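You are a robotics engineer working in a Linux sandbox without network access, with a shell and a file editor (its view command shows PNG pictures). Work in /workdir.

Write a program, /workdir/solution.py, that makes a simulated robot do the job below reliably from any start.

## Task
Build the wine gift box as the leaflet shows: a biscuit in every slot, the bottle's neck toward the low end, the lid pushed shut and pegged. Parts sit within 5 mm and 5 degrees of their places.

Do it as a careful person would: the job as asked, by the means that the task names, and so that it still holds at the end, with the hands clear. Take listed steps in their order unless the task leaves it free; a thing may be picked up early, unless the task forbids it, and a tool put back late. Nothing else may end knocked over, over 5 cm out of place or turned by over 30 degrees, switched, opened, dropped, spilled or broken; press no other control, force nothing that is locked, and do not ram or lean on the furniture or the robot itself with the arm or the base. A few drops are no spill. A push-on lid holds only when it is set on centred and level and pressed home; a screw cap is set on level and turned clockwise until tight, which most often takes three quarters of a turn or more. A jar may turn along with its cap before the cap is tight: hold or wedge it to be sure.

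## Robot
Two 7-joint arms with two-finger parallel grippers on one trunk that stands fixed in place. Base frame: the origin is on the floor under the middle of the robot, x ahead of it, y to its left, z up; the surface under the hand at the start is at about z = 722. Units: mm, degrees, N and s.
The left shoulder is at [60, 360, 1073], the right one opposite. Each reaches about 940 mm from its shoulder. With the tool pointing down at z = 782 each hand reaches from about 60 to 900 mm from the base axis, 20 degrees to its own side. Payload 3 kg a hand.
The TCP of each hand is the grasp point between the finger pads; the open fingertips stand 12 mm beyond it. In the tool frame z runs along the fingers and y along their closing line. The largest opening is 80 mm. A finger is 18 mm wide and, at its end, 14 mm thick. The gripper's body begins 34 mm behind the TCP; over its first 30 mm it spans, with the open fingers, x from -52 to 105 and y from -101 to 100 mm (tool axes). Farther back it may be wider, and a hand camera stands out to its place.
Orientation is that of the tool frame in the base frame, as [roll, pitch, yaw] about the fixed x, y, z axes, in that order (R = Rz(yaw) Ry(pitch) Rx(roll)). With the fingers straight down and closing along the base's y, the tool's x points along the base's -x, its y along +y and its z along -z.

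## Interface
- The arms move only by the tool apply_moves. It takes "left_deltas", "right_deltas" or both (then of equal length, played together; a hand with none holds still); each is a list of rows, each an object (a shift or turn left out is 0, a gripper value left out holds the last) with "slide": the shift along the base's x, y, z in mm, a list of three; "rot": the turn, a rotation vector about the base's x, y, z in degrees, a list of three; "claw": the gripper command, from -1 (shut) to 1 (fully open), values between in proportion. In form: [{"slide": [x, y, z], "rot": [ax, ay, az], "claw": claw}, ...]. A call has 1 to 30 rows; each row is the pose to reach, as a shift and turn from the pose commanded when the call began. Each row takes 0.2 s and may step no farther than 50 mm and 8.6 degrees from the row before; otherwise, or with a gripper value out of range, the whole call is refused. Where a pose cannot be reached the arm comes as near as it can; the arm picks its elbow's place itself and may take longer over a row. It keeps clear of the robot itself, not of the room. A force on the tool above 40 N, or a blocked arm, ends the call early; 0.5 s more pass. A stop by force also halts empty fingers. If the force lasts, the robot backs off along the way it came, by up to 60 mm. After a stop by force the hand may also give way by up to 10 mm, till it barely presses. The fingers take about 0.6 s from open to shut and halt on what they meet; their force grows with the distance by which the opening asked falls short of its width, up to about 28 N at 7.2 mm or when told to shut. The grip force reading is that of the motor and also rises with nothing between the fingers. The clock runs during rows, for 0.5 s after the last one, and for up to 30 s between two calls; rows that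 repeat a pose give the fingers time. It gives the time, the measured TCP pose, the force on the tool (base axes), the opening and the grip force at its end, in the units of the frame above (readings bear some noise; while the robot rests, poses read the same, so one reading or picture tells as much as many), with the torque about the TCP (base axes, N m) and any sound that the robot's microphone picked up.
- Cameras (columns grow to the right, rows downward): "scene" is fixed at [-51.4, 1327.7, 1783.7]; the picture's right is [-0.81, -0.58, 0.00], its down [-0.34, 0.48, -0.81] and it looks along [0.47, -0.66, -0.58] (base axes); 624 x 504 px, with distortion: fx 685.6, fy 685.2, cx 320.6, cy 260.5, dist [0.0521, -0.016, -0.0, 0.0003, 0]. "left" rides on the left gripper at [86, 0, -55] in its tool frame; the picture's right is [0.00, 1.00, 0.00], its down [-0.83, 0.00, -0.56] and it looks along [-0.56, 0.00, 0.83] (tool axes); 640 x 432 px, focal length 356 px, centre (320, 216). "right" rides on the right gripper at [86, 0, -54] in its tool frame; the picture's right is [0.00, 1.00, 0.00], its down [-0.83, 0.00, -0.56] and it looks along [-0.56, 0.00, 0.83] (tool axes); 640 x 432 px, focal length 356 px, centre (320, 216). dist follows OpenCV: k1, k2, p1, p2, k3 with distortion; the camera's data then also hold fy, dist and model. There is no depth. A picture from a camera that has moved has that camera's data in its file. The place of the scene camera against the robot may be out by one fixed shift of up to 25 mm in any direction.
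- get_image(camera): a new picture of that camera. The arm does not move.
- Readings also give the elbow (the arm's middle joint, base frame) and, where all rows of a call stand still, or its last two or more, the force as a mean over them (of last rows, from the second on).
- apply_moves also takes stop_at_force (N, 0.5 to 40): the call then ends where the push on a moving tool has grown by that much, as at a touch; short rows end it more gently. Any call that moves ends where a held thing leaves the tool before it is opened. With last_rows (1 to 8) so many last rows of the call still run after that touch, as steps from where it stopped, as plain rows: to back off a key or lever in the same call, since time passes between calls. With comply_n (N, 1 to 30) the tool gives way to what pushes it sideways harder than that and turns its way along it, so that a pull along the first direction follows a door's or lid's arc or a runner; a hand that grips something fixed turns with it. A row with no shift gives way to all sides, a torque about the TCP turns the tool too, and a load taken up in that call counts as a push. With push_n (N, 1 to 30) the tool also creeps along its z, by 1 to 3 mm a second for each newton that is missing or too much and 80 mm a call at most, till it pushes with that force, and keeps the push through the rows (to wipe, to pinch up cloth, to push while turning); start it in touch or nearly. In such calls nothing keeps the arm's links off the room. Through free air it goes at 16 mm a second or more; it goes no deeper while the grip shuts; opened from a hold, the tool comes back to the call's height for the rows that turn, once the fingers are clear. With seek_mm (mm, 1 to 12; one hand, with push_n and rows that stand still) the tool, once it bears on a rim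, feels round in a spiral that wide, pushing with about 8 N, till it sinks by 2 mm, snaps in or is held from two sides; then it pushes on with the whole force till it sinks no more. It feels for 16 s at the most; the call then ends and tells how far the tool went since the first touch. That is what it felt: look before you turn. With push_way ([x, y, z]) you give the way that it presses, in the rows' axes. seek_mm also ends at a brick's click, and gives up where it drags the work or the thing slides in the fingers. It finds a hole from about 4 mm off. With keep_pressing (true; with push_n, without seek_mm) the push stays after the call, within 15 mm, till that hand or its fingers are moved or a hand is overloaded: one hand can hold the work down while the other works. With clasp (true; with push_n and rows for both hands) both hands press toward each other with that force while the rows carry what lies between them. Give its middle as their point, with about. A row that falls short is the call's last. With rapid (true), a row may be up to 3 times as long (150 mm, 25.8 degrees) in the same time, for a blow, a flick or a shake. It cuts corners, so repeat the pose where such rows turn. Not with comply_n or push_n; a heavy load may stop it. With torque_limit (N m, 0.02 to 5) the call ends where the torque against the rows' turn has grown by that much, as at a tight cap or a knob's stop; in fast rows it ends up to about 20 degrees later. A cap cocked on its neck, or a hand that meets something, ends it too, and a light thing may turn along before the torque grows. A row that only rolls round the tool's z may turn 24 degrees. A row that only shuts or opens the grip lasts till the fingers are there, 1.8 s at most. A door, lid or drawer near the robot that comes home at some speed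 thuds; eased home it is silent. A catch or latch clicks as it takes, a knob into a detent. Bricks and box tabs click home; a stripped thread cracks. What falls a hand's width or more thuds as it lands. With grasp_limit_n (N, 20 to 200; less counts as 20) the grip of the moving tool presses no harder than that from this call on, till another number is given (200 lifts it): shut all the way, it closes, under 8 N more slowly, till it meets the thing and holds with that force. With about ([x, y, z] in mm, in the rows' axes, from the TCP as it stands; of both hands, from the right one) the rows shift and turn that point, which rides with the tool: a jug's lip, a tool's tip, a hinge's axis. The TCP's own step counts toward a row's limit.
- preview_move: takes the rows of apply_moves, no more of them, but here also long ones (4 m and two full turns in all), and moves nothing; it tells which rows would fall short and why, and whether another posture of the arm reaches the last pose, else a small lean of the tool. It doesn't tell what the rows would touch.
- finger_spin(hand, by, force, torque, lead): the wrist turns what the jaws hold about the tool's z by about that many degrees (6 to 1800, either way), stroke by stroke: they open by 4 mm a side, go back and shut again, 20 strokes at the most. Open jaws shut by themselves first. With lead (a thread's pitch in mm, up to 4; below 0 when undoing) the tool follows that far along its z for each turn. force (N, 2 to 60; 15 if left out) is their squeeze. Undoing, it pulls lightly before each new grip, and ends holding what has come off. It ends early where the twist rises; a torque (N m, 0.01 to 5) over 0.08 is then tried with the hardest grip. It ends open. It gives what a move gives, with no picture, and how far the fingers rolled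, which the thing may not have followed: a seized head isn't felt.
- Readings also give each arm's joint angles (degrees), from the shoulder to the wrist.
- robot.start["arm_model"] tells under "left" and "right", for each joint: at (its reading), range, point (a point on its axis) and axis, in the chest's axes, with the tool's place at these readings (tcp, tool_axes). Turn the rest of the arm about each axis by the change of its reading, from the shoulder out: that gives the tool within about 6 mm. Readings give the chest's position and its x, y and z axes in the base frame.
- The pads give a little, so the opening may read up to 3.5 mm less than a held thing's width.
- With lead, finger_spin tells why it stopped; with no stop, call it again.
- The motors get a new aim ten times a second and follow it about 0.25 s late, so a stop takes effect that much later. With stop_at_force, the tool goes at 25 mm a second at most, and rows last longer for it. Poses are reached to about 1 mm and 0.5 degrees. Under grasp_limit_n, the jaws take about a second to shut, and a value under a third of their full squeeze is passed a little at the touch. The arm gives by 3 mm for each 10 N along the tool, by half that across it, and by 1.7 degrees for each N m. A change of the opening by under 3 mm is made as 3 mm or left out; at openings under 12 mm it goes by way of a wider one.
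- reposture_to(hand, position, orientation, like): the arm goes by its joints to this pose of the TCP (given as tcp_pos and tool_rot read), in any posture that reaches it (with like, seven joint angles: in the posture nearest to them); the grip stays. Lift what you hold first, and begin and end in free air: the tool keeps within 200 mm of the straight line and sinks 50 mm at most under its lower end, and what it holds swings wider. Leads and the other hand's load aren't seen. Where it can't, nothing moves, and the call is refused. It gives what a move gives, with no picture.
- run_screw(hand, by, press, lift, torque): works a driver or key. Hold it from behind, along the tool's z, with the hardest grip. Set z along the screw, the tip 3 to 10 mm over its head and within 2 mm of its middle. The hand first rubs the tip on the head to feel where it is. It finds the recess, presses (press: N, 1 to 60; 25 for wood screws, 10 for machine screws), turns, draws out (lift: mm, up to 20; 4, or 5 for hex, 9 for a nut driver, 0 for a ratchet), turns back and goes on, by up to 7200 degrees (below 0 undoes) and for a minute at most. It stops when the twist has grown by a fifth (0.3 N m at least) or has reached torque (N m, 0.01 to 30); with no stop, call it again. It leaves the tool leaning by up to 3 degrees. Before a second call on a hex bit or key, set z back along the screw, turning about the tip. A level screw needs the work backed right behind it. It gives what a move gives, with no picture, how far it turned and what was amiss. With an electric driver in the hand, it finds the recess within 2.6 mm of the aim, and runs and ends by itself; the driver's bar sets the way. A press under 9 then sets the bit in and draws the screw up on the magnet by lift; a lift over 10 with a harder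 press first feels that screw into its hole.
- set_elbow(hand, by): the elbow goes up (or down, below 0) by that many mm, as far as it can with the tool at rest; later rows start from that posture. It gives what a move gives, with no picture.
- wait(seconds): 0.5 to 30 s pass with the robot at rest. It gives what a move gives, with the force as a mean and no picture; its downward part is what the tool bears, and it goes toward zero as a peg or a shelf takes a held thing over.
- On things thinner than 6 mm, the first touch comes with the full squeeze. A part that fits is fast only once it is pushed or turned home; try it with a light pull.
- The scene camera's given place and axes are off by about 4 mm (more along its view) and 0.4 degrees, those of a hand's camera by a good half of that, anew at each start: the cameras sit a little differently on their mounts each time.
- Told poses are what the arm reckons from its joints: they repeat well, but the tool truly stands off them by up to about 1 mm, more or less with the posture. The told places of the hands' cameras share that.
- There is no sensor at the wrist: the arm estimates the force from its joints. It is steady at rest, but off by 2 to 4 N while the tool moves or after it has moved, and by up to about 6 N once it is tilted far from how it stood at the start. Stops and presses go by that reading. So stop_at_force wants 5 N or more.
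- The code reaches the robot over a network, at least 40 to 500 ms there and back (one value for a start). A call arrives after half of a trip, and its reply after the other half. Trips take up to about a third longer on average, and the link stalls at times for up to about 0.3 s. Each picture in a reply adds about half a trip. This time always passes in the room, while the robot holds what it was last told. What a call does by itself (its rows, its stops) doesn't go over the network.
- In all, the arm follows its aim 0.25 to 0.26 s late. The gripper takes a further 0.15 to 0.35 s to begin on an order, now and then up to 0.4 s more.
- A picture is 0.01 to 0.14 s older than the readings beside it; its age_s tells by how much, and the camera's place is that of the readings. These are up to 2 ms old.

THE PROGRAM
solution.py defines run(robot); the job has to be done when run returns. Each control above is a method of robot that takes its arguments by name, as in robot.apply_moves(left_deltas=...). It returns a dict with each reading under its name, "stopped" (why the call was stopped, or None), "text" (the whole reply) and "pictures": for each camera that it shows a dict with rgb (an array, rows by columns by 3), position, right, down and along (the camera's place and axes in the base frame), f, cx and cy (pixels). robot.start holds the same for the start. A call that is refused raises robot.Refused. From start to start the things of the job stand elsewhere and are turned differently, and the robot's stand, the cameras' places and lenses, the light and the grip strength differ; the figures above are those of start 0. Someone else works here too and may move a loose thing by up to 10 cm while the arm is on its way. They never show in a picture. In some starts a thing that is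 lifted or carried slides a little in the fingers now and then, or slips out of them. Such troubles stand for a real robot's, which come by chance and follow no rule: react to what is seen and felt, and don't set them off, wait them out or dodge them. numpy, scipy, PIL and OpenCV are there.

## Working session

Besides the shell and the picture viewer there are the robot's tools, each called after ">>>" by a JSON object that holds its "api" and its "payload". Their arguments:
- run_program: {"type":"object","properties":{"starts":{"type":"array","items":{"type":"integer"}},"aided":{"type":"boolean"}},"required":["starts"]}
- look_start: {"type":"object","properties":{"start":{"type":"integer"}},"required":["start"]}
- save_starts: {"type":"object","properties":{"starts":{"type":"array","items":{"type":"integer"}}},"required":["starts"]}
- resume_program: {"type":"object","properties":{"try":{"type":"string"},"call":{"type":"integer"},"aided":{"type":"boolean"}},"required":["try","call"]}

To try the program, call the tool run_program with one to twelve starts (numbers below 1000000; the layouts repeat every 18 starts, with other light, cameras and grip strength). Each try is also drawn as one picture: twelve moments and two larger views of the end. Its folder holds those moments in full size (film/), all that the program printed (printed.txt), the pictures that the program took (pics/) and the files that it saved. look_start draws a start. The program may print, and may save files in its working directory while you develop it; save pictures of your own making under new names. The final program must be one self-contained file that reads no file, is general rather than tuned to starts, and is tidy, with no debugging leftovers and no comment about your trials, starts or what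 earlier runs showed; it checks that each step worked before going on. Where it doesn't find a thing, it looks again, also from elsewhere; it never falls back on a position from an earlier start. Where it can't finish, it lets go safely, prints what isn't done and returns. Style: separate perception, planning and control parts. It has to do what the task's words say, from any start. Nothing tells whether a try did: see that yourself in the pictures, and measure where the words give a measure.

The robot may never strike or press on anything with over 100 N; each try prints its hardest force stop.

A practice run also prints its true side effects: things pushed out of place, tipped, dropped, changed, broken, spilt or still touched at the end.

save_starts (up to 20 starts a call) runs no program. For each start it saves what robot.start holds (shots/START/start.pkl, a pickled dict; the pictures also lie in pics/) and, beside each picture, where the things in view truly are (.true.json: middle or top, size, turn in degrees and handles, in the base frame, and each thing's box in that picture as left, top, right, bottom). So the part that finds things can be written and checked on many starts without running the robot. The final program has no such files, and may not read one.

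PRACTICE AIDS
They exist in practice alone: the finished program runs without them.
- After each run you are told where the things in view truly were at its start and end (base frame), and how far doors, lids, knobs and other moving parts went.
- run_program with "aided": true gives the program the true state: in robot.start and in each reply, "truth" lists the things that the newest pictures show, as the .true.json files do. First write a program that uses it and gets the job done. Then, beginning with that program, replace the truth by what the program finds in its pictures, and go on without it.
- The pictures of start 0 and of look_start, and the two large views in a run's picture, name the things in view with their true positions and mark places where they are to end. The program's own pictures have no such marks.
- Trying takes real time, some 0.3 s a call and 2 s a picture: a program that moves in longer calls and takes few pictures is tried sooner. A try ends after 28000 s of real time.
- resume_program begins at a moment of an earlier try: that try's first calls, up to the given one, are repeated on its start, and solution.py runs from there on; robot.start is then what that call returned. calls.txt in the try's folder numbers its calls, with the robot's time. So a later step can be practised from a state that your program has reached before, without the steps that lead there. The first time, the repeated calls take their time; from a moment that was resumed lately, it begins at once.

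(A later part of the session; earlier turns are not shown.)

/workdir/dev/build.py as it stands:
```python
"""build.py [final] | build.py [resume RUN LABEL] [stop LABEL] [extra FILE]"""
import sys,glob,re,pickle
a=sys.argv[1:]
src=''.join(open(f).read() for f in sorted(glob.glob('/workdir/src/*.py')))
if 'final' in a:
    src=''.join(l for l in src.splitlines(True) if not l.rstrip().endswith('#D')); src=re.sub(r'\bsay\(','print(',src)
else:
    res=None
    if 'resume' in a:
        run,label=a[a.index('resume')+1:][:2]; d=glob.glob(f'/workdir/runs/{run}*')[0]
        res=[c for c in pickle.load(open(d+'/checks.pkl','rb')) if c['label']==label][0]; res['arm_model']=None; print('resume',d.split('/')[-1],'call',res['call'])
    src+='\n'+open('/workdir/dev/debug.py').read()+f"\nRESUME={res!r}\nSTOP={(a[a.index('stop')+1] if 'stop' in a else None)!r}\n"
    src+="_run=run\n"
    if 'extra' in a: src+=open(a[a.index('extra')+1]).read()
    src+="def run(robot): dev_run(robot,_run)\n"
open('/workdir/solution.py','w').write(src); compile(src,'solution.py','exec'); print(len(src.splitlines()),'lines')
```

```bash
cd /workdir && python3 dev/build.py final && cmp solution.py old/final_036.py && echo same && wc -l solution.py src/*
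```

```text
1920 lines
same
  1920 solution.py
    83 src/a_geometry.py
   303 src/b_shapes.py
   370 src/c_vision.py
   314 src/d_plan.py
   143 src/e_hand.py
   251 src/f_eyes.py
   272 src/g_fitting.py
   209 src/h_job.py
  3865 total
```

```bash
cd /workdir && cat src/a_geometry.py src/b_shapes.py
```

```text
"""Builds the wine gift box: bottom, biscuits, sides, ends, yokes, bottle, lid and peg."""
from contextlib import suppress
from copy import copy, deepcopy
from dataclasses import dataclass
from functools import partial
from itertools import chain, compress, islice, product

import cv2
import numpy as np
from scipy.ndimage import (binary_opening, gaussian_filter, gaussian_filter1d, maximum_filter, maximum_filter1d,
                           uniform_filter1d)
from scipy.optimize import least_squares
from scipy.spatial.transform import Rotation

# ======================================================================================
# Geometry: poses are 4 x 4 matrices, in mm and degrees
# ======================================================================================

X, Y, Z = np.eye(3)
inv = np.linalg.inv
norm = np.linalg.norm


def pose(x=0.0, y=0.0, z=0.0, roll=0.0, pitch=0.0, yaw=0.0):
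    frame = np.eye(4)
    frame[:3, :3] = Rotation.from_euler("xyz", [roll, pitch, yaw], degrees=True).as_matrix()
    frame[:3, 3] = x, y, z
    return frame


def nudge(step):
    """The pose for a shift and a rotation vector."""
    frame = np.eye(4)
    frame[:3, :3] = Rotation.from_rotvec(np.array(step[3:], float), degrees=True).as_matrix()
    frame[:3, 3] = step[:3]
    return frame


def offset(origin, frame):
    """Shift and rotation vector that lead from one pose to another, in the first one's axes."""
    step = inv(origin) @ frame
    return np.r_[step[:3, 3], Rotation.from_matrix(step[:3, :3]).as_rotvec(degrees=True)]


def difference(start, goal):
    """Shift and rotation vector that lead from one pose to another, in the base's axes."""
    turn = Rotation.from_matrix(goal[:3, :3] @ start[:3, :3].T)
    return np.r_[goal[:3, 3] - start[:3, 3], turn.as_rotvec(degrees=True)]


def moved(frame, step):
    """A pose after a shift, and a turn if one is given, in the base's axes."""
    frame = frame.copy()
    frame[:3, 3] += step[:3]
    if len(step) > 3:
        frame[:3, :3] = nudge(step)[:3, :3] @ frame[:3, :3]
    return frame


def at_height(frame, z):
    return moved(frame, Z * (z - frame[2, 3]))


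def place(frame, points):
    return np.asarray(points, float) @ frame[:3, :3].T + frame[:3, 3]


def unit(vectors):
    return vectors / (norm(vectors, axis=-1, keepdims=True) + 1e-12)


def heading(frame):
    return float(np.degrees(np.arctan2(frame[1, 0], frame[0, 0])))


def levelled(frame):
    return pose(*frame[:3, 3], yaw=heading(frame))


def wrapped(angle):
    return (angle + 180.0) % 360.0 - 180.0


# ======================================================================================
# Perception: what the kit's parts look like
# ======================================================================================

BRIGHT, DARK, EITHER = 1, -1, 0


class Shape:
    """A part's visible edges, cut into short pieces, and the blocks that it fills.

    An edge row holds start, end, the normal of its face, the way into that face,
    and whether the face looks brighter or darker than what lies beside it.
    """

    def __init__(self, piece=9.0):
        self.piece = piece
        self.edges = np.zeros((0, 13))
        self.blocks = []
        self.rods = []

    def block(self, x, y, z):
        self.blocks.append((np.eye(4), *np.array([sorted(x), sorted(y), sorted(z)], float).T))

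    def rod(self, start, end, radius, tone=EITHER):
        self.rods.append((np.array(start, float), np.array(end, float), radius, tone))

    def pieces(self, start, end, normal, inward, tone):
        count = max(1, round(norm(np.subtract(end, start)) / self.piece))
        cuts = np.linspace(start, end, count + 1)
        return np.c_[cuts[:-1], cuts[1:], np.tile(np.r_[normal, inward, tone], (count, 1))]

    def line(self, start, end, normal, inward, tone):
        self.edges = np.r_[self.edges, self.pieces(start, end, normal, inward, tone)]

    def face(self, corners, normal, tone=EITHER):
        """The rim of a flat face."""
        corners = np.array(corners, float)
        following = np.roll(corners, -1, axis=0)
        sense = np.sign(np.cross(corners, following).sum(0) @ normal)
        for start, end in zip(corners, following):
            self.line(start, end, normal, sense * unit(np.cross(normal, end - start)), tone)

    def top(self, x, y, z, tone):
        self.face([(x[0], y[0], z), (x[1], y[0], z), (x[1], y[1], z), (x[0], y[1], z)], Z, tone)

    def disc(self, x, y, z, radius, tone):
        angles = np.radians(np.arange(0, 360, 30))
        self.face([(x + radius * np.cos(a), y + radius * np.sin(a), z) for a in angles], Z, tone)

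    def hoop(self, x, radius, inward, tone):
        """The upper part of a ring round the x axis."""
        ring = np.array([(0, np.sin(a), np.cos(a)) for a in np.radians(np.arange(-60, 61, 15 if radius > 10 else 30))])
        for start, end in zip(ring, ring[1:]):
            self.line(x * X + radius * start, x * X + radius * end, unit(start + end), inward, tone)

    def broad_faces(self, half_profile, half_thickness):
        """Both faces of an upright plate whose profile is mirrored in x."""
        profile = [*half_profile, *((-x, z) for x, z in reversed(half_profile) if x)]
        for way in (-1, 1):
            self.face([(x, way * half_thickness, z) for x, z in profile], way * Y)

    def narrow_faces(self, x, y, z):
        """The upright edges of a plate's two narrow faces."""
        for way in (-1, 1):
            for edge, inward in ((y[0], Y), (y[1], -Y)):
                self.line((way * x, edge, z[0]), (way * x, edge, z[1]), way * X, inward, EITHER)

    def lengthwise(self):
        """The shape with only those edges that stay where they are when it slides along x."""
        shape = copy(self)
        shape.edges = self.edges[norm(self.edges[:, 4:6] - self.edges[:, 1:3], axis=1) < 0.01]
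        return shape

    def edges_from(self, eye):
        """All edges, with the outlines that the round parts have from this point."""
        edges = [self.edges]
        for start, end, radius, tone in self.rods:
            axis = unit(end - start)
            toward = eye - start - axis * ((eye - start) @ axis)
            cosine = min(radius / (norm(toward) + 1e-9), 1.0)
            for way in (-1, 1):
                out = cosine * unit(toward) + way * np.sqrt(1 - cosine ** 2) * np.cross(axis, unit(toward))
                edges.append(self.pieces(start + radius * out, end + radius * out, unit(toward), -out, tone))
        return np.concatenate(edges)

    def hull(self, spacing=8.0):
        """Points all over the blocks' surfaces."""
        points = []
        for _, low, high in self.blocks:
            axes = [np.linspace(a, b, int(np.ceil((b - a) / spacing)) + 1) for a, b in zip(low, high)]
            grid = np.stack(np.meshgrid(*axes), -1).reshape(-1, 3)
            points.append(grid[((grid == low) | (grid == high)).any(1)])
        return np.concatenate(points)

    @property
    def foot(self):
        """How high its frame is over what it stands on."""
        return -min(low[2] for _, low, _ in self.blocks)


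class Group:
    """Several posed shapes taken as one, in the frame of a given origin."""

    def __init__(self, bodies, origin):
        self.members = [(shape, inv(origin) @ frame) for shape, frame in bodies]
        self.blocks = [(frame @ own, low, high) for shape, frame in self.members for own, low, high in shape.blocks]

    def edges_from(self, eye):
        rows = []
        for shape, frame in self.members:
            edges, turn = shape.edges_from(place(inv(frame), eye)), frame[:3, :3].T
            rows.append(np.c_[place(frame, edges[:, :3]), place(frame, edges[:, 3:6]),
                              edges[:, 6:9] @ turn, edges[:, 9:12] @ turn, edges[:, 12]])
        return np.concatenate(rows)


def span(half, middle=0.0):
    return middle - half, middle + half


# The box's frame lies in the middle of the bottom's top face, with x toward the low end.
BOARD_THICKNESS, BOTTOM_THICKNESS, RACK_HEIGHT = 12.0, 18.0, 16.0
HALF_LENGTH, HALF_WIDTH, LID_HALF_LENGTH = 143.0, 61.0, 135.0
SIDE_Y, SIDE_SLOT_X, END_X, YOKE_X = 53.5, 85.0, 135.5, 72.0
RIM_Z, EAR_Z, GROOVE_Z, BISCUIT_Z, SLOT_DEPTH = 90.0, 14.7, (74.8, 82.0), 10.5, 12.5
PIN_LENGTH, PEG_HEAD, PEG_LENGTH, PEG_HOLE = 15.0, 24.0, 33.0, (-50.0, -100.0)


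def board_shape():
    shape = Shape(piece=16.0)
    shape.top(span(160), span(400), 0, DARK)
    shape.block(span(160), span(400), (-BOARD_THICKNESS, 0))
    shape.top(span(38, -50), span(130, 5), RACK_HEIGHT, DARK)
    shape.disc(*PEG_HOLE, RACK_HEIGHT, 3.5, DARK)
    shape.block(span(38, -50), span(130, 5), (0, RACK_HEIGHT))
    return shape


def bottom_shape():
    shape = Shape()
    shape.top(span(143), span(61), 0, BRIGHT)
    shape.block(span(143), span(61), (-BOTTOM_THICKNESS, 0))
    shape.narrow_faces(143, span(61), (-BOTTOM_THICKNESS, 0))
    for way in (-1, 1):
        shape.line((way * 143, -61, -BOTTOM_THICKNESS), (way * 143, 61, -BOTTOM_THICKNESS), way * X, Z, EITHER)
        shape.top(span(2.25, way * END_X), span(31.5), 0, DARK)
        for y in (-SIDE_Y, SIDE_Y):
            shape.top(span(31.5, way * SIDE_SLOT_X), span(2.25, y), 0, DARK)
    return shape


def biscuit_rim(along):
    return np.sqrt(39.84 ** 2 - along ** 2) - 28.34


def biscuit_shape():
    shape = Shape()
    xs = np.linspace(-24, 24, 9)
    rim = np.c_[xs, np.zeros(9), biscuit_rim(xs)]
    for start, end in zip(rim, rim[1:]):
        normal = unit(np.cross(end - start, Y))
        for way in (-1, 1):
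            shape.line(start + 2 * way * Y, end + 2 * way * Y, normal, -way * Y, EITHER)
            shape.line(2 * way * Y - start, 2 * way * Y - end, way * Y, normal, EITHER)
    for length, height in ((24, 3.4), (14, 8.9), (4, 11.3)):
        shape.block(span(length), span(2), span(height))
    return shape


def fallen_biscuit_shape():
    """It lies flat, with its length along y."""
    shape = Shape()
    rim = [(way * biscuit_rim(y), way * y, 2) for way in (-1, 1) for y in np.arange(-28, 28, 5.6)]
    shape.face(rim, Z)
    shape.block(span(8), span(18), span(2))
    return shape


def side_shape():
    """The trim is on the -y face."""
    shape = Shape()
    grooves = [(x + dx, y, RIM_Z) for x in (YOKE_X, -YOKE_X) for dx, y in ((5, 7.5), (5, 3.5), (-5, 3.5), (-5, 7.5))]
    shape.face([(-143, -7.5, RIM_Z), (143, -7.5, RIM_Z), (143, 7.5, RIM_Z), *grooves, (-143, 7.5, RIM_Z)], Z, BRIGHT)
    for way in (-1, 1):
        shape.line((way * 143, 7.5, 0), (way * 143, 7.5, GROOVE_Z[0]), Y, -way * X, EITHER)
        shape.line((way * 143, -7.5, 0), (way * 143, -7.5, RIM_Z), way * X, Y, BRIGHT)
        shape.line((way * 143, 7.5, 0), (way * 143, 7.5, GROOVE_Z[0]), unit(way * X - Y), -Y, EITHER)
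        shape.line((way * 143, -10, 0), (way * 143, -10, RIM_Z), unit(-way * X - Y / 4), -way * X, DARK)
        for y, facing in ((-10, way), (-7.5, -way)):
            shape.line((way * 131, y, 0), (way * 131, y, 78), unit(facing * X - Y / 4), way * X, DARK)
        for edge in (-1, 1):
            x = way * YOKE_X + 4.9 * edge
            shape.line((x, 7.5, 18), (x, 7.5, 72), Y, edge * X, EITHER)
    shape.line((-131, -10, 78), (131, -10, 78), -Y, Z, DARK)
    shape.line((-125, -7.5, 0), (125, -7.5, 0), -Y, Z, EITHER)
    shape.line((-143, 7.5, 0), (143, 7.5, 0), Y, Z, EITHER)
    shape.line((-143, 7.5, GROOVE_Z[1]), (143, 7.5, GROOVE_Z[1]), Y, Z, BRIGHT)
    shape.block(span(143), (-7.5, 3.5), (0, RIM_Z))
    shape.block(span(143), (-10, -7.5), (78, RIM_Z))
    for x in ((-143, -77), (-67, 67), (77, 143)):
        shape.block(x, (3.5, 7.5), (0, RIM_Z))
    return shape


def end_shape(height, holed):
    shape = Shape(piece=7.0)
    shape.top(span(45.5), span(7.5), height, BRIGHT)
    shape.broad_faces([(45.5, 0), (45.5, height)], 7.5)
    shape.narrow_faces(45.5, span(7.5), (0, height))
    shape.block(span(45.5), span(7.5), (0, height))
    if holed:
        shape.disc(0, 0, height, 3.75, DARK)
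    return shape


def yoke_shape(height, horn, radius, floor):
    shape = Shape(piece=6.0)
    cradle = [(radius * np.sin(a), floor + radius * (1 - np.cos(a))) for a in np.radians([75, 60, 45, 30, 15, 0])]
    shape.broad_faces([(0, 0), (45.2, 0), (45.2, EAR_Z), (49.2, EAR_Z), (49.2, height), (horn, height), *cradle], 4.5)
    shape.narrow_faces(49.2, span(4.4), (EAR_Z + 2, height))
    for way in (-1, 1):
        shape.top((way * horn, way * 49.2), span(4.4), height, EITHER)
        shape.block((way * horn, way * 49.2), span(4.4), (EAR_Z, height))
    shape.block(span(45.2), span(4.4), (0, floor))
    return shape


def bottle_shape():
    """The neck points along x."""
    shape = Shape(piece=12.0)
    shape.rod((-115, 0, 0), (22, 0, 0), 28.5)
    shape.rod((64, 0, 0), (118, 0, 0), 13.2)
    shape.hoop(-82, 28.5, X, BRIGHT)
    shape.hoop(-11, 28.5, -X, BRIGHT)
    shape.hoop(82, 13.2, X, EITHER)
    for width, height in ((20, 20), (27, 8), (8, 27)):
        shape.block((-120, 30), span(width), span(height))
    shape.block((30, 120), span(9), span(9))
    return shape


def lid_shape():
    shape = Shape(piece=10.0)
    shape.line((135, -49.5, 6), (135, 49.5, 6), Z, -X, EITHER)
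    shape.line((-135, -49.5, 6), (-135, 49.5, 6), Z, X, BRIGHT)
    for way in (-1, 1):
        shape.line((-135, way * 49.5, 6), (135, way * 49.5, 6), Z, -way * Y, BRIGHT)
    shape.disc(127.5, 0, 6, 4, DARK)
    shape.top(span(34, 45), span(8), 22, DARK)
    shape.block(span(135), span(49.5), (0, 6))
    shape.block(span(35, 45), span(9), (6, 22))
    return shape


def peg_shape():
    shape = Shape(piece=4.0)
    shape.rod((0, 0, PIN_LENGTH + 1), (0, 0, PEG_LENGTH - 3), 7.9)
    shape.rod((0, 0, 2), (0, 0, PIN_LENGTH - 1), 2.75)
    shape.disc(0, 0, PEG_LENGTH, 6.2, EITHER)
    shape.block(span(5.5), span(5.5), (PIN_LENGTH, PEG_LENGTH))
    shape.block(span(1.9), span(1.9), (0, PIN_LENGTH))
    return shape


def fallen_peg_shape():
    """It lies on its head, with the pin along x."""
    shape = Shape(piece=4.0)
    shape.rod((-6, 0, 0), (8, 0, 0), 7.9)
    shape.rod((11, 0, 0), (23, 0, 0), 2.75)
    shape.hoop(-9, 6.2, X, EITHER)
    shape.hoop(9, 7.9, -X, EITHER)
    shape.block(span(7), span(4), span(7.9))
    return shape


def hand_shape(gap, margin=0.0):
    """Fingers, body, camera and wrist in the tool's frame."""
    shape = Shape()
    for way in (-1, 1):
        for z, thickness in (((-9, 12 + margin), 14.5), ((-17, -9), 21), ((-34, -17), 26.5)):
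            shape.block(span(9 + margin), (way * (gap / 2 - margin / 2), way * (gap / 2 + thickness + margin)), z)
    shape.block(span(23), span(101), (-70, -32))
    shape.block(span(32), span(101), (-115, -70))
    shape.block((-53, -23), span(18), (-85, -32))
    shape.block((55, 106), span(19), (-100, -32))
    shape.block(span(60), span(60), (-270, -115))
    return shape


def pad_shape(y):
    """The line where a finger's dark pad meets its pale body, in the tool's frame."""
    shape = Shape(piece=3.0)
    shape.line((8, y, 10.5), (8, y, -1.5), X, -np.sign(y) * Y, DARK)
    return shape


BOARD, BOTTOM, BISCUIT, SIDE = board_shape(), bottom_shape(), biscuit_shape(), side_shape()
TALL_END, LOW_END = end_shape(RIM_Z, False), end_shape(74, True)
BODY_YOKE, NECK_YOKE = yoke_shape(39.5, 31.7, 30, 11.6), yoke_shape(54.5, 17.8, 15.3, 27.5)
BOTTLE, LID, PEG = bottle_shape(), lid_shape(), peg_shape()
FALLEN_BISCUIT, FALLEN_PEG = fallen_biscuit_shape(), fallen_peg_shape()
```

```bash
cd /workdir && cat src/c_vision.py
```

```text
# ======================================================================================
# Perception: fitting shapes to pictures
# ======================================================================================

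PROFILE_STEP = 0.5


def camera_pose(picture):
    frame = np.eye(4)
    axes = np.array([picture["right"], picture["down"], picture["along"]], float).T
    frame[:3, :3] = Rotation.from_matrix(axes).as_matrix()
    frame[:3, 3] = picture["position"]
    return frame


class View:
    """A hand camera's picture, with the tool's pose, the camera's mount on it and the hands that block the sight."""

    def __init__(self, picture, tool, mount, hands):
        self.rgb = np.asarray(picture["rgb"], np.float32)
        self.focal = np.array([picture["f"], picture.get("fy", picture["f"])])
        self.centre = np.array([picture["cx"], picture["cy"]]) - 0.5
        self.lens = np.asarray(picture.get("dist", np.zeros(5)), float)
        self.tool, self.mount, self.hands = tool, mount, hands

    @property
    def camera(self):
        return self.tool @ self.mount

    def project(self, points):
        local = place(inv(self.camera), points)
        flat = local[..., :2] / np.maximum(local[..., 2:], 1.0)
        square = np.minimum((flat ** 2).sum(-1, keepdims=True), 2.0)
        return flat * (1 + self.lens[0] * square + self.lens[1] * square ** 2) * self.focal + self.centre

    def ray(self, pixel):
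        flat = (np.asarray(pixel, float) - self.centre) / self.focal
        square = flat @ flat
        flat = flat / (1 + self.lens[0] * square + self.lens[1] * square ** 2)
        return unit(self.camera[:3, :3] @ np.r_[flat, 1.0])

    def shows(self, points, border=3):
        pixels = self.project(points)
        ahead = place(inv(self.camera), points)[..., 2] > 15
        return ahead & ((pixels > border) & (pixels < np.array(self.rgb.shape[1::-1]) - border)).all(-1)

    def colours(self, pixels):
        grid = pixels.reshape(-1, pixels.shape[-2], 2).astype(np.float32)
        values = cv2.remap(self.rgb, grid, None, cv2.INTER_LINEAR, borderMode=cv2.BORDER_REPLICATE)
        return values.reshape(*pixels.shape[:-1], 3)

    def tinted(self):
        """The view with a picture of how brown things are, whatever light or shade they are in."""
        view = copy(self)
        red, _, blue = np.moveaxis(cv2.GaussianBlur(self.rgb, (0, 0), 0.7) + 12, -1, 0)
        view.rgb = np.dstack([100 * red / blue] * 3)
        return view

    def hidden(self, points, bodies):
        """Which points lie behind a hand or one of these (shape, pose) bodies."""
        covered = np.zeros(len(points), bool)
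        for shape, frame in [*bodies, *self.hands]:
            for own, low, high in shape.blocks:
                back = inv(frame @ own)
                eye = place(back, self.camera[:3, 3])
                sight = place(back, points) - eye + 1e-9
                near, far = (low + 0.3 - eye) / sight, (high - 0.3 - eye) / sight
                enters, leaves = np.minimum(near, far).max(1), np.maximum(near, far).min(1)
                covered |= (enters < leaves) & (enters < 1) & (enters > 0)
        return covered


class Probe:
    """How sharply a picture changes across each visible edge piece of a posed shape."""

    def __init__(self, view, shape, frame, others, spread):
        eye = place(inv(frame), view.camera[:3, 3])
        edges = shape.edges_from(eye)
        ends = place(frame, edges[:, :6].reshape(-1, 3))
        seen = view.shows(ends) & ~view.hidden(ends, [*others, (shape, frame)])
        facing = (unit(eye - edges[:, :3]) * edges[:, 6:9]).sum(1) > 0.2
        long_enough = norm(np.diff(view.project(ends).reshape(-1, 2, 2), axis=1)[:, 0], axis=1) > 2
        edges = edges[seen.reshape(-1, 2).all(1) & facing & long_enough]
        self.view, self.count = view, len(edges)
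        if not self.count:
            return
        self.points = (edges[:, :3] + edges[:, 3:6]) / 2
        self.pixels = view.project(place(frame, self.points))
        dots = view.project(place(frame, np.linspace(edges[:, :3], edges[:, 3:6], 11, axis=1)[:, 1:-1]))
        normals = unit(dots[:, -1] - dots[:, 0]) @ np.array([[0, 1], [-1, 0]])
        inward = view.project(place(frame, self.points + 0.2 * edges[:, 9:12])) - self.pixels
        self.normals = normals * np.sign((normals * inward).sum(1))[:, None]
        self.rates = np.stack([self.shift(frame @ nudge(0.01 * step)) / 0.01 for step in np.eye(6)], 1)
        self.reach = int(min(np.max(np.abs(self.rates) @ spread) + 5, 70))
        self.steps = np.arange(-self.reach, self.reach + 0.1, PROFILE_STEP)
        across = self.steps[None, None, :, None] * self.normals[:, None, None]
        colours = view.colours(dots[:, :, None] + across).mean(1)
        slope = gaussian_filter1d(colours, 1.4, axis=1, order=1, mode="nearest") / PROFILE_STEP
        tone, grey = edges[:, 12:], slope.mean(2)
        change = np.hypot(grey, 1.5 * norm(slope - grey[..., None], axis=2))
        self.slope = np.where(tone == EITHER, change, np.maximum(tone * grey, 0))
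        contrast = self.slope / (uniform_filter1d(colours.mean(2), 13, axis=1) + 25)
        self.strength = contrast ** 2 / (contrast ** 2 + 0.035 ** 2)

    def shift(self, frame):
        """How far each piece moves across itself in the picture when the shape takes this pose."""
        return ((self.view.project(place(frame, self.points)) - self.pixels) * self.normals).sum(1)

    def peaks(self):
        inner = self.slope[:, 1:-1]
        tops = (inner >= self.slope[:, :-2]) & (inner > self.slope[:, 2:])
        return np.pad(tops, ((0, 0), (1, 1))) * self.strength

    def scores(self, steps, cell):
        """The edge strength that the shape gathers after each of these small steps."""
        peaks = self.peaks()
        widths = np.round(norm(self.rates * cell, axis=1) / 2 / PROFILE_STEP).astype(int)
        total = np.zeros(len(steps), np.float32)
        for row, rate, width in zip(peaks, self.rates, widths):
            row = gaussian_filter1d(maximum_filter1d(row, 2 * width + 3), 1.0)
            total += np.interp(steps @ rate, self.steps, row, left=0, right=0)
        return total

    def nearest(self, window):
        """For each piece the place of the best edge within the window, and that edge's strength."""
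        worth = self.peaks() * np.exp(-0.5 * (self.steps / (0.7 * window)) ** 2) * (np.abs(self.steps) <= window)
        rows, best = np.arange(self.count), np.clip(worth.argmax(1), 1, len(self.steps) - 2)
        before, top, after = (self.slope[rows, best + k] for k in (-1, 0, 1))
        fraction = np.clip(0.5 * (before - after) / np.minimum(before - 2 * top + after, -1e-6), -1, 1)
        return self.steps[best] + fraction * PROFILE_STEP, self.strength[rows, best] * (worth.max(1) > 0)


@dataclass
class Fit:
    frame: np.ndarray
    visible: int = 0
    matched: float = 0.0
    marks: tuple = ()

    @property
    def support(self):
        """The share of the visible edge pieces that the picture bears out."""
        return self.matched / max(self.visible, 1)

    def good(self, support=0.5, pieces=8):
        return bool(self.support >= support and self.matched >= pieces)


def merit(fit):
    return fit.matched * fit.support


def probes_of(views, shape, frame, others, spread):
    probes = [Probe(view, shape, frame, others, spread) for view in views]
    return [probe for probe in probes if probe.count]


def best_step(probes, spread, cells=40000):
    """Searches the poses within the spread, first coarsely and then finely, for the best edge score."""
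    rates = np.percentile(np.abs(np.concatenate([probe.rates for probe in probes])), 90, axis=0)
    best, extent = np.zeros(6), np.array(spread, float)
    for _ in range(2):
        grain = 0.7
        while np.prod(2 * np.round(extent * rates / grain) + 1) > cells:
            grain *= 1.15
        halves = np.round(extent * rates / grain).astype(int)
        cell = np.where(halves > 0, extent / np.maximum(halves, 1), 0)
        axes = [middle + size * np.arange(-half, half + 1) for middle, size, half in zip(best, cell, halves)]
        steps = np.stack(np.meshgrid(*axes, indexing="ij"), -1).reshape(-1, 6)
        score = sum(probe.scores(steps, cell) for probe in probes)
        score = score - 0.02 * score.max() * ((steps / (spread + 1e-6)) ** 2).sum(1)
        best = steps[score.argmax()]
        if grain < 1:
            break
        extent = np.minimum(extent, 2 * grain / (rates + 1e-6))
    return best


def fit_shape(views, shape, guess, spread, others=(), pivot=np.eye(4)):
    """Finds a shape's pose near a guess; spread bounds the shift and turn about the pivot, in its axes."""
    spread = np.array(spread, float)
    shape = Group([(shape, np.eye(4))], pivot)
    guess = guess @ pivot
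    probes = probes_of(views, shape, guess, others, spread)
    if not probes:
        return Fit(guess @ inv(pivot))
    frame = guess @ nudge(best_step(probes, spread))
    prior = np.diag(1 / (0.5 * spread + 1e-4) ** 2)
    for window in (3.0, 2.0, 1.5, 1.5):
        probes = probes_of(views, shape, frame, others, np.zeros(6))
        if not probes:
            return Fit(guess @ inv(pivot))
        found = [probe.nearest(window) for probe in probes]
        misses, strengths = (np.concatenate(part) for part in zip(*found))
        rates = np.concatenate([probe.rates for probe in probes])
        step = np.zeros(6)
        for _ in range(6):
            left = misses - rates @ step
            weights = strengths / (1 + (left / (0.3 * window)) ** 2) ** 2 / 0.6 ** 2
            information = rates.T @ (weights[:, None] * rates) + prior
            step = np.linalg.solve(information, rates.T @ (weights * misses) - prior @ offset(guess, frame))
        frame = frame @ nudge(step)
    marks = [(probe.view, place(pivot, probe.points), probe.pixels + miss[:, None] * probe.normals,
              probe.normals, strength) for probe, (miss, strength) in zip(probes, found)]
    matched = (np.minimum(2 * strengths, 1) * (np.abs(left) < 1.0)).sum()
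    return Fit(frame @ inv(pivot), len(misses), matched, marks)


def calibrate(mount, fits):
    """The camera's mount, and the pose of a level thing, that best explain its edges as seen from many sides."""
    frame = levelled(fits[0].frame)

    def unpack(values):
        return mount @ nudge(values[:6]), frame @ pose(*values[6:9], yaw=values[9])

    def misses(values):
        trial, thing = unpack(values)
        errors = [values[:3] / 10, values[3:6] / 2]
        for view, points, pixels, normals, strengths in (mark for fit in fits for mark in fit.marks):
            view.mount = trial
            errors.append(((view.project(place(thing, points)) - pixels) * normals).sum(1) * strengths)
        return np.concatenate(errors)

    return unpack(least_squares(misses, np.zeros(10), loss="soft_l1", f_scale=0.5).x)


def centred_on_fingers(view, gap):
    """The camera's mount, shifted sideways so that the fingers are where the picture shows them."""
    view = copy(view)
    view.hands = []
    fits = [fit_shape([view], pad_shape(way * (gap / 2 + 9.8)), view.tool, (0, 4, 0, 0, 0, 0)) for way in (-1, 1)]
    shift = np.mean([offset(view.tool, fit.frame)[1] for fit in fits])
    log("   fingers", np.array([(offset(view.tool, fit.frame)[1], fit.matched) for fit in fits]).ravel())  #D
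    return pose(y=-shift) @ view.mount if all(fit.good(0.7, 3) for fit in fits) else view.mount


# ======================================================================================
# Perception: searching far and wide
# ======================================================================================

DIRECTIONS = 16


def edge_maps(view, xs, ys, z):
    """For each direction, how clearly a picture brightens that way on a level plane."""
    fine = [np.linspace(axis[0], axis[-1], 2 * len(axis) - 1) for axis in (xs, ys)]
    points = np.stack([*np.meshgrid(*fine, indexing="ij"), np.full((len(fine[0]), len(fine[1])), z)], -1)
    shade = gaussian_filter(np.log(view.colours(view.project(points)).mean(-1) + 25), 0.8)
    along_x, along_y = np.gradient(shade)
    square = along_x ** 2 + along_y ** 2
    strength = view.shows(points, 8) * square / (square + 0.04 ** 2)
    angle = np.degrees(np.arctan2(along_y, along_x))
    layers = (strength * (np.abs(wrapped(angle - 360 * k / DIRECTIONS)) < 20) for k in range(DIRECTIONS))
    return np.array([cv2.dilate(layer.astype(np.float32), np.ones((3, 3)))[::2, ::2] for layer in layers])


def edge_ways(edges, sight):
    """The direction that leads across each edge into its face, as seen along the sight on a level plane."""
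    along, inward = (vectors[:, :2] - np.outer(vectors[:, 2], sight[:2] / sight[2])
                     for vectors in (edges[:, 3:6] - edges[:, :3], edges[:, 9:12]))
    across = along @ np.array([[0, 1], [-1, 0]])
    across *= np.where((across * inward).sum(1) < 0, -1, 1)[:, None]
    return np.round(np.arctan2(across[:, 1], across[:, 0]) * DIRECTIONS / (2 * np.pi)).astype(int)


def candidates(views, shape, middle, radius, cell, count, tops_only=False):
    """The level poses round a point and as high as it, at any heading, where the shape's flatter edges fit best."""
    edges = shape.edges_from(1000 * Z)
    edges = edges[edges[:, 8] > 0.75 if tops_only else np.abs(unit(edges[:, 3:6] - edges[:, :3])[:, 2]) < 0.65]
    edges = edges[::len(edges) // 110 + 1]
    levels = 2 * np.round((edges[:, 2] + edges[:, 5]) / 4)
    extent = norm(edges[:, :2] + edges[:, 3:5], axis=1).max() / 2
    inner, border = int(radius / cell), int(extent / cell) + 2
    xs, ys = (centre + cell * np.arange(-inner - border, inner + border + 1) for centre in middle[:2])
    maps = [{level: edge_maps(view, xs, ys, middle[2] + level) for level in set(levels)} for view in views]
    size, found = 2 * inner + 1, []
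    for yaw in np.arange(0, 360, min(6.0, np.degrees(1.3 * cell / extent))):
        turned = place(pose(yaw=yaw), edges[:, :12].reshape(-1, 3)).reshape(-1, 12)
        cells = border + np.round((turned[:, :2] + turned[:, 3:5]) / 2 / cell).astype(int)
        score = np.zeros((size, size), np.float32)
        for view, layers in zip(views, maps):
            sight = unit(middle - view.camera[:3, 3])
            pieces = zip(cells, edge_ways(turned, sight), levels, edges[:, 12])
            for (i, j), way, level, tone in compress(pieces, turned[:, 6:9] @ sight < -0.2):
                bright, dark = (layers[level][(way + turn) % DIRECTIONS, i:i + size, j:j + size]
                                for turn in (0, DIRECTIONS // 2))
                score += bright if tone == BRIGHT else dark if tone == DARK else np.maximum(bright, dark)
        tops = np.argwhere((score == maximum_filter(score, 9)) & (score > 0.6 * score.max()))
        found += sorted((score[i, j], xs[border + i], ys[border + j], yaw) for i, j in tops)[-20:]
    chosen = []
    for _, x, y, yaw in sorted(found, reverse=True):
        if len(chosen) < count and all(np.hypot(x - u, y - v) > 3 * cell or abs(wrapped(yaw - w)) > 15
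                                       for u, v, w in chosen):
            chosen.append((x, y, yaw))
    return [pose(x, y, middle[2], yaw=yaw) for x, y, yaw in chosen]


def best_fit(views, shape, guesses, spread, others=(), pivot=np.eye(4)):
    fits = [fit_shape(views, shape, guess, spread, others, pivot) for guess in guesses]
    return max(fits, key=merit, default=Fit(np.eye(4)))


def track(views, shape, guess, spread, wider, wide_spread, others=(), pivot=np.eye(4)):
    """Fits a shape close to the guess, unless a search round the wider guesses explains the pictures clearly better."""
    close = fit_shape(views, shape, guess, spread, others, pivot)
    if close.good(0.8):
        return close
    wide = best_fit(views, shape, wider, wide_spread, others, pivot)
    return wide if merit(wide) > 1.25 * merit(close) + 2 and wide.support > close.support + 0.1 else close


def patches(view, mask, z, areas, longest):
    """The pose at this height, along its length, of each patch of a mask that has a fitting size, and its pixels."""
    count, labels = cv2.connectedComponents(mask.astype(np.uint8))
    eye = view.camera[:3, 3]
    for patch in (labels == label for label in range(1, count)):
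        pixels = np.argwhere(patch)[:, ::-1]
        middle = pixels.mean(0)
        rays = np.array([view.ray(middle + step) for step in (0, np.linalg.svd(pixels - middle, False)[2][0])])
        spot, ahead = eye + rays * (z - eye[2]) / np.minimum(rays[:, 2:], -1e-3)
        scale = norm(spot - eye) * (rays[0] @ view.camera[:3, 2]) ** 1.5 / view.focal[0]
        if areas[0] < len(pixels) * scale ** 2 < areas[1] and np.ptp(pixels, axis=0).max() * scale < longest:
            if norm(spot - eye) < 600:
                yield pose(*spot, yaw=np.degrees(np.arctan2(*(ahead - spot)[1::-1]))), patch


def brown_spots(view, heights, known):
    """The poses at these heights of the picture's brown spots of about a biscuit's size, but for the known biscuits."""
    tint = view.tinted().rgb[..., 0].copy()
    for frame in known:
        if view.shows(frame[:3, 3], -40):
            outline = cv2.convexHull(view.project(place(frame, BISCUIT.edges[:, :3])).astype(np.int32))
            cv2.fillConvexPoly(tint, outline, 0)
            cv2.polylines(tint, [outline], True, 0, 3)
    masks = (binary_opening(tint > level, np.ones((3, 3))) for level in (145, 162, 180))
    return [spot for mask in masks for z in heights for spot, _ in patches(view, mask, z, (150, 1300), 75)]


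def red_spots(view, z):
    """The points at this height behind the picture's orange-red spots of about the peg's size."""
    red, green, blue = np.moveaxis(cv2.GaussianBlur(view.rgb, (0, 0), 1.0) + 4, -1, 0)
    mask = (red > 1.45 * green) & (red > green + 25) & (red - green > 0.74 * (red - blue))
    return [spot[:3, 3] for spot, patch in patches(view, mask, z, (80, 800), 60)
            if np.median((red / green)[patch]) < 3.3]


def biscuit_fits(views, middle, surfaces, known, others):
    """The best fits of a standing and of a lying biscuit to the brown spots round a point."""
    def spots(shape, yaw):
        heights = np.add(surfaces, shape.foot)
        return [spot @ pose(yaw=yaw) for view in views for spot in brown_spots(view, heights, known)
                if norm(spot[:2, 3] - middle[:2]) < 130]

    both = [*views, *(view.tinted() for view in views)]
    return (best_fit(both, BISCUIT, spots(BISCUIT, 0), (8, 6, 7, 3, 2, 12), others),
            best_fit(both, FALLEN_BISCUIT, spots(FALLEN_BISCUIT, 90), (5, 5, 3, 3, 3, 12), others))


def peg_fits(views, middle, surfaces, others):
    """The best fits of a standing and of a lying peg to the red spots round a point."""
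    def heads(height):
        return [spot for z in surfaces for view in views for spot in red_spots(view, z + height)
                if norm(spot[:2] - middle[:2]) < 60]

    standing = [pose(*(spot - PEG_HEAD * Z)) for spot in heads(PEG_HEAD)]
    lying = [pose(*spot, yaw=yaw) for spot in heads(FALLEN_PEG.foot) for yaw in range(0, 360, 30)]
    return (best_fit(views, PEG, standing, (5, 5, 4, 0, 0, 0), others),
            best_fit(views, FALLEN_PEG, lying, (5, 5, 2, 0, 0, 18), others))
```

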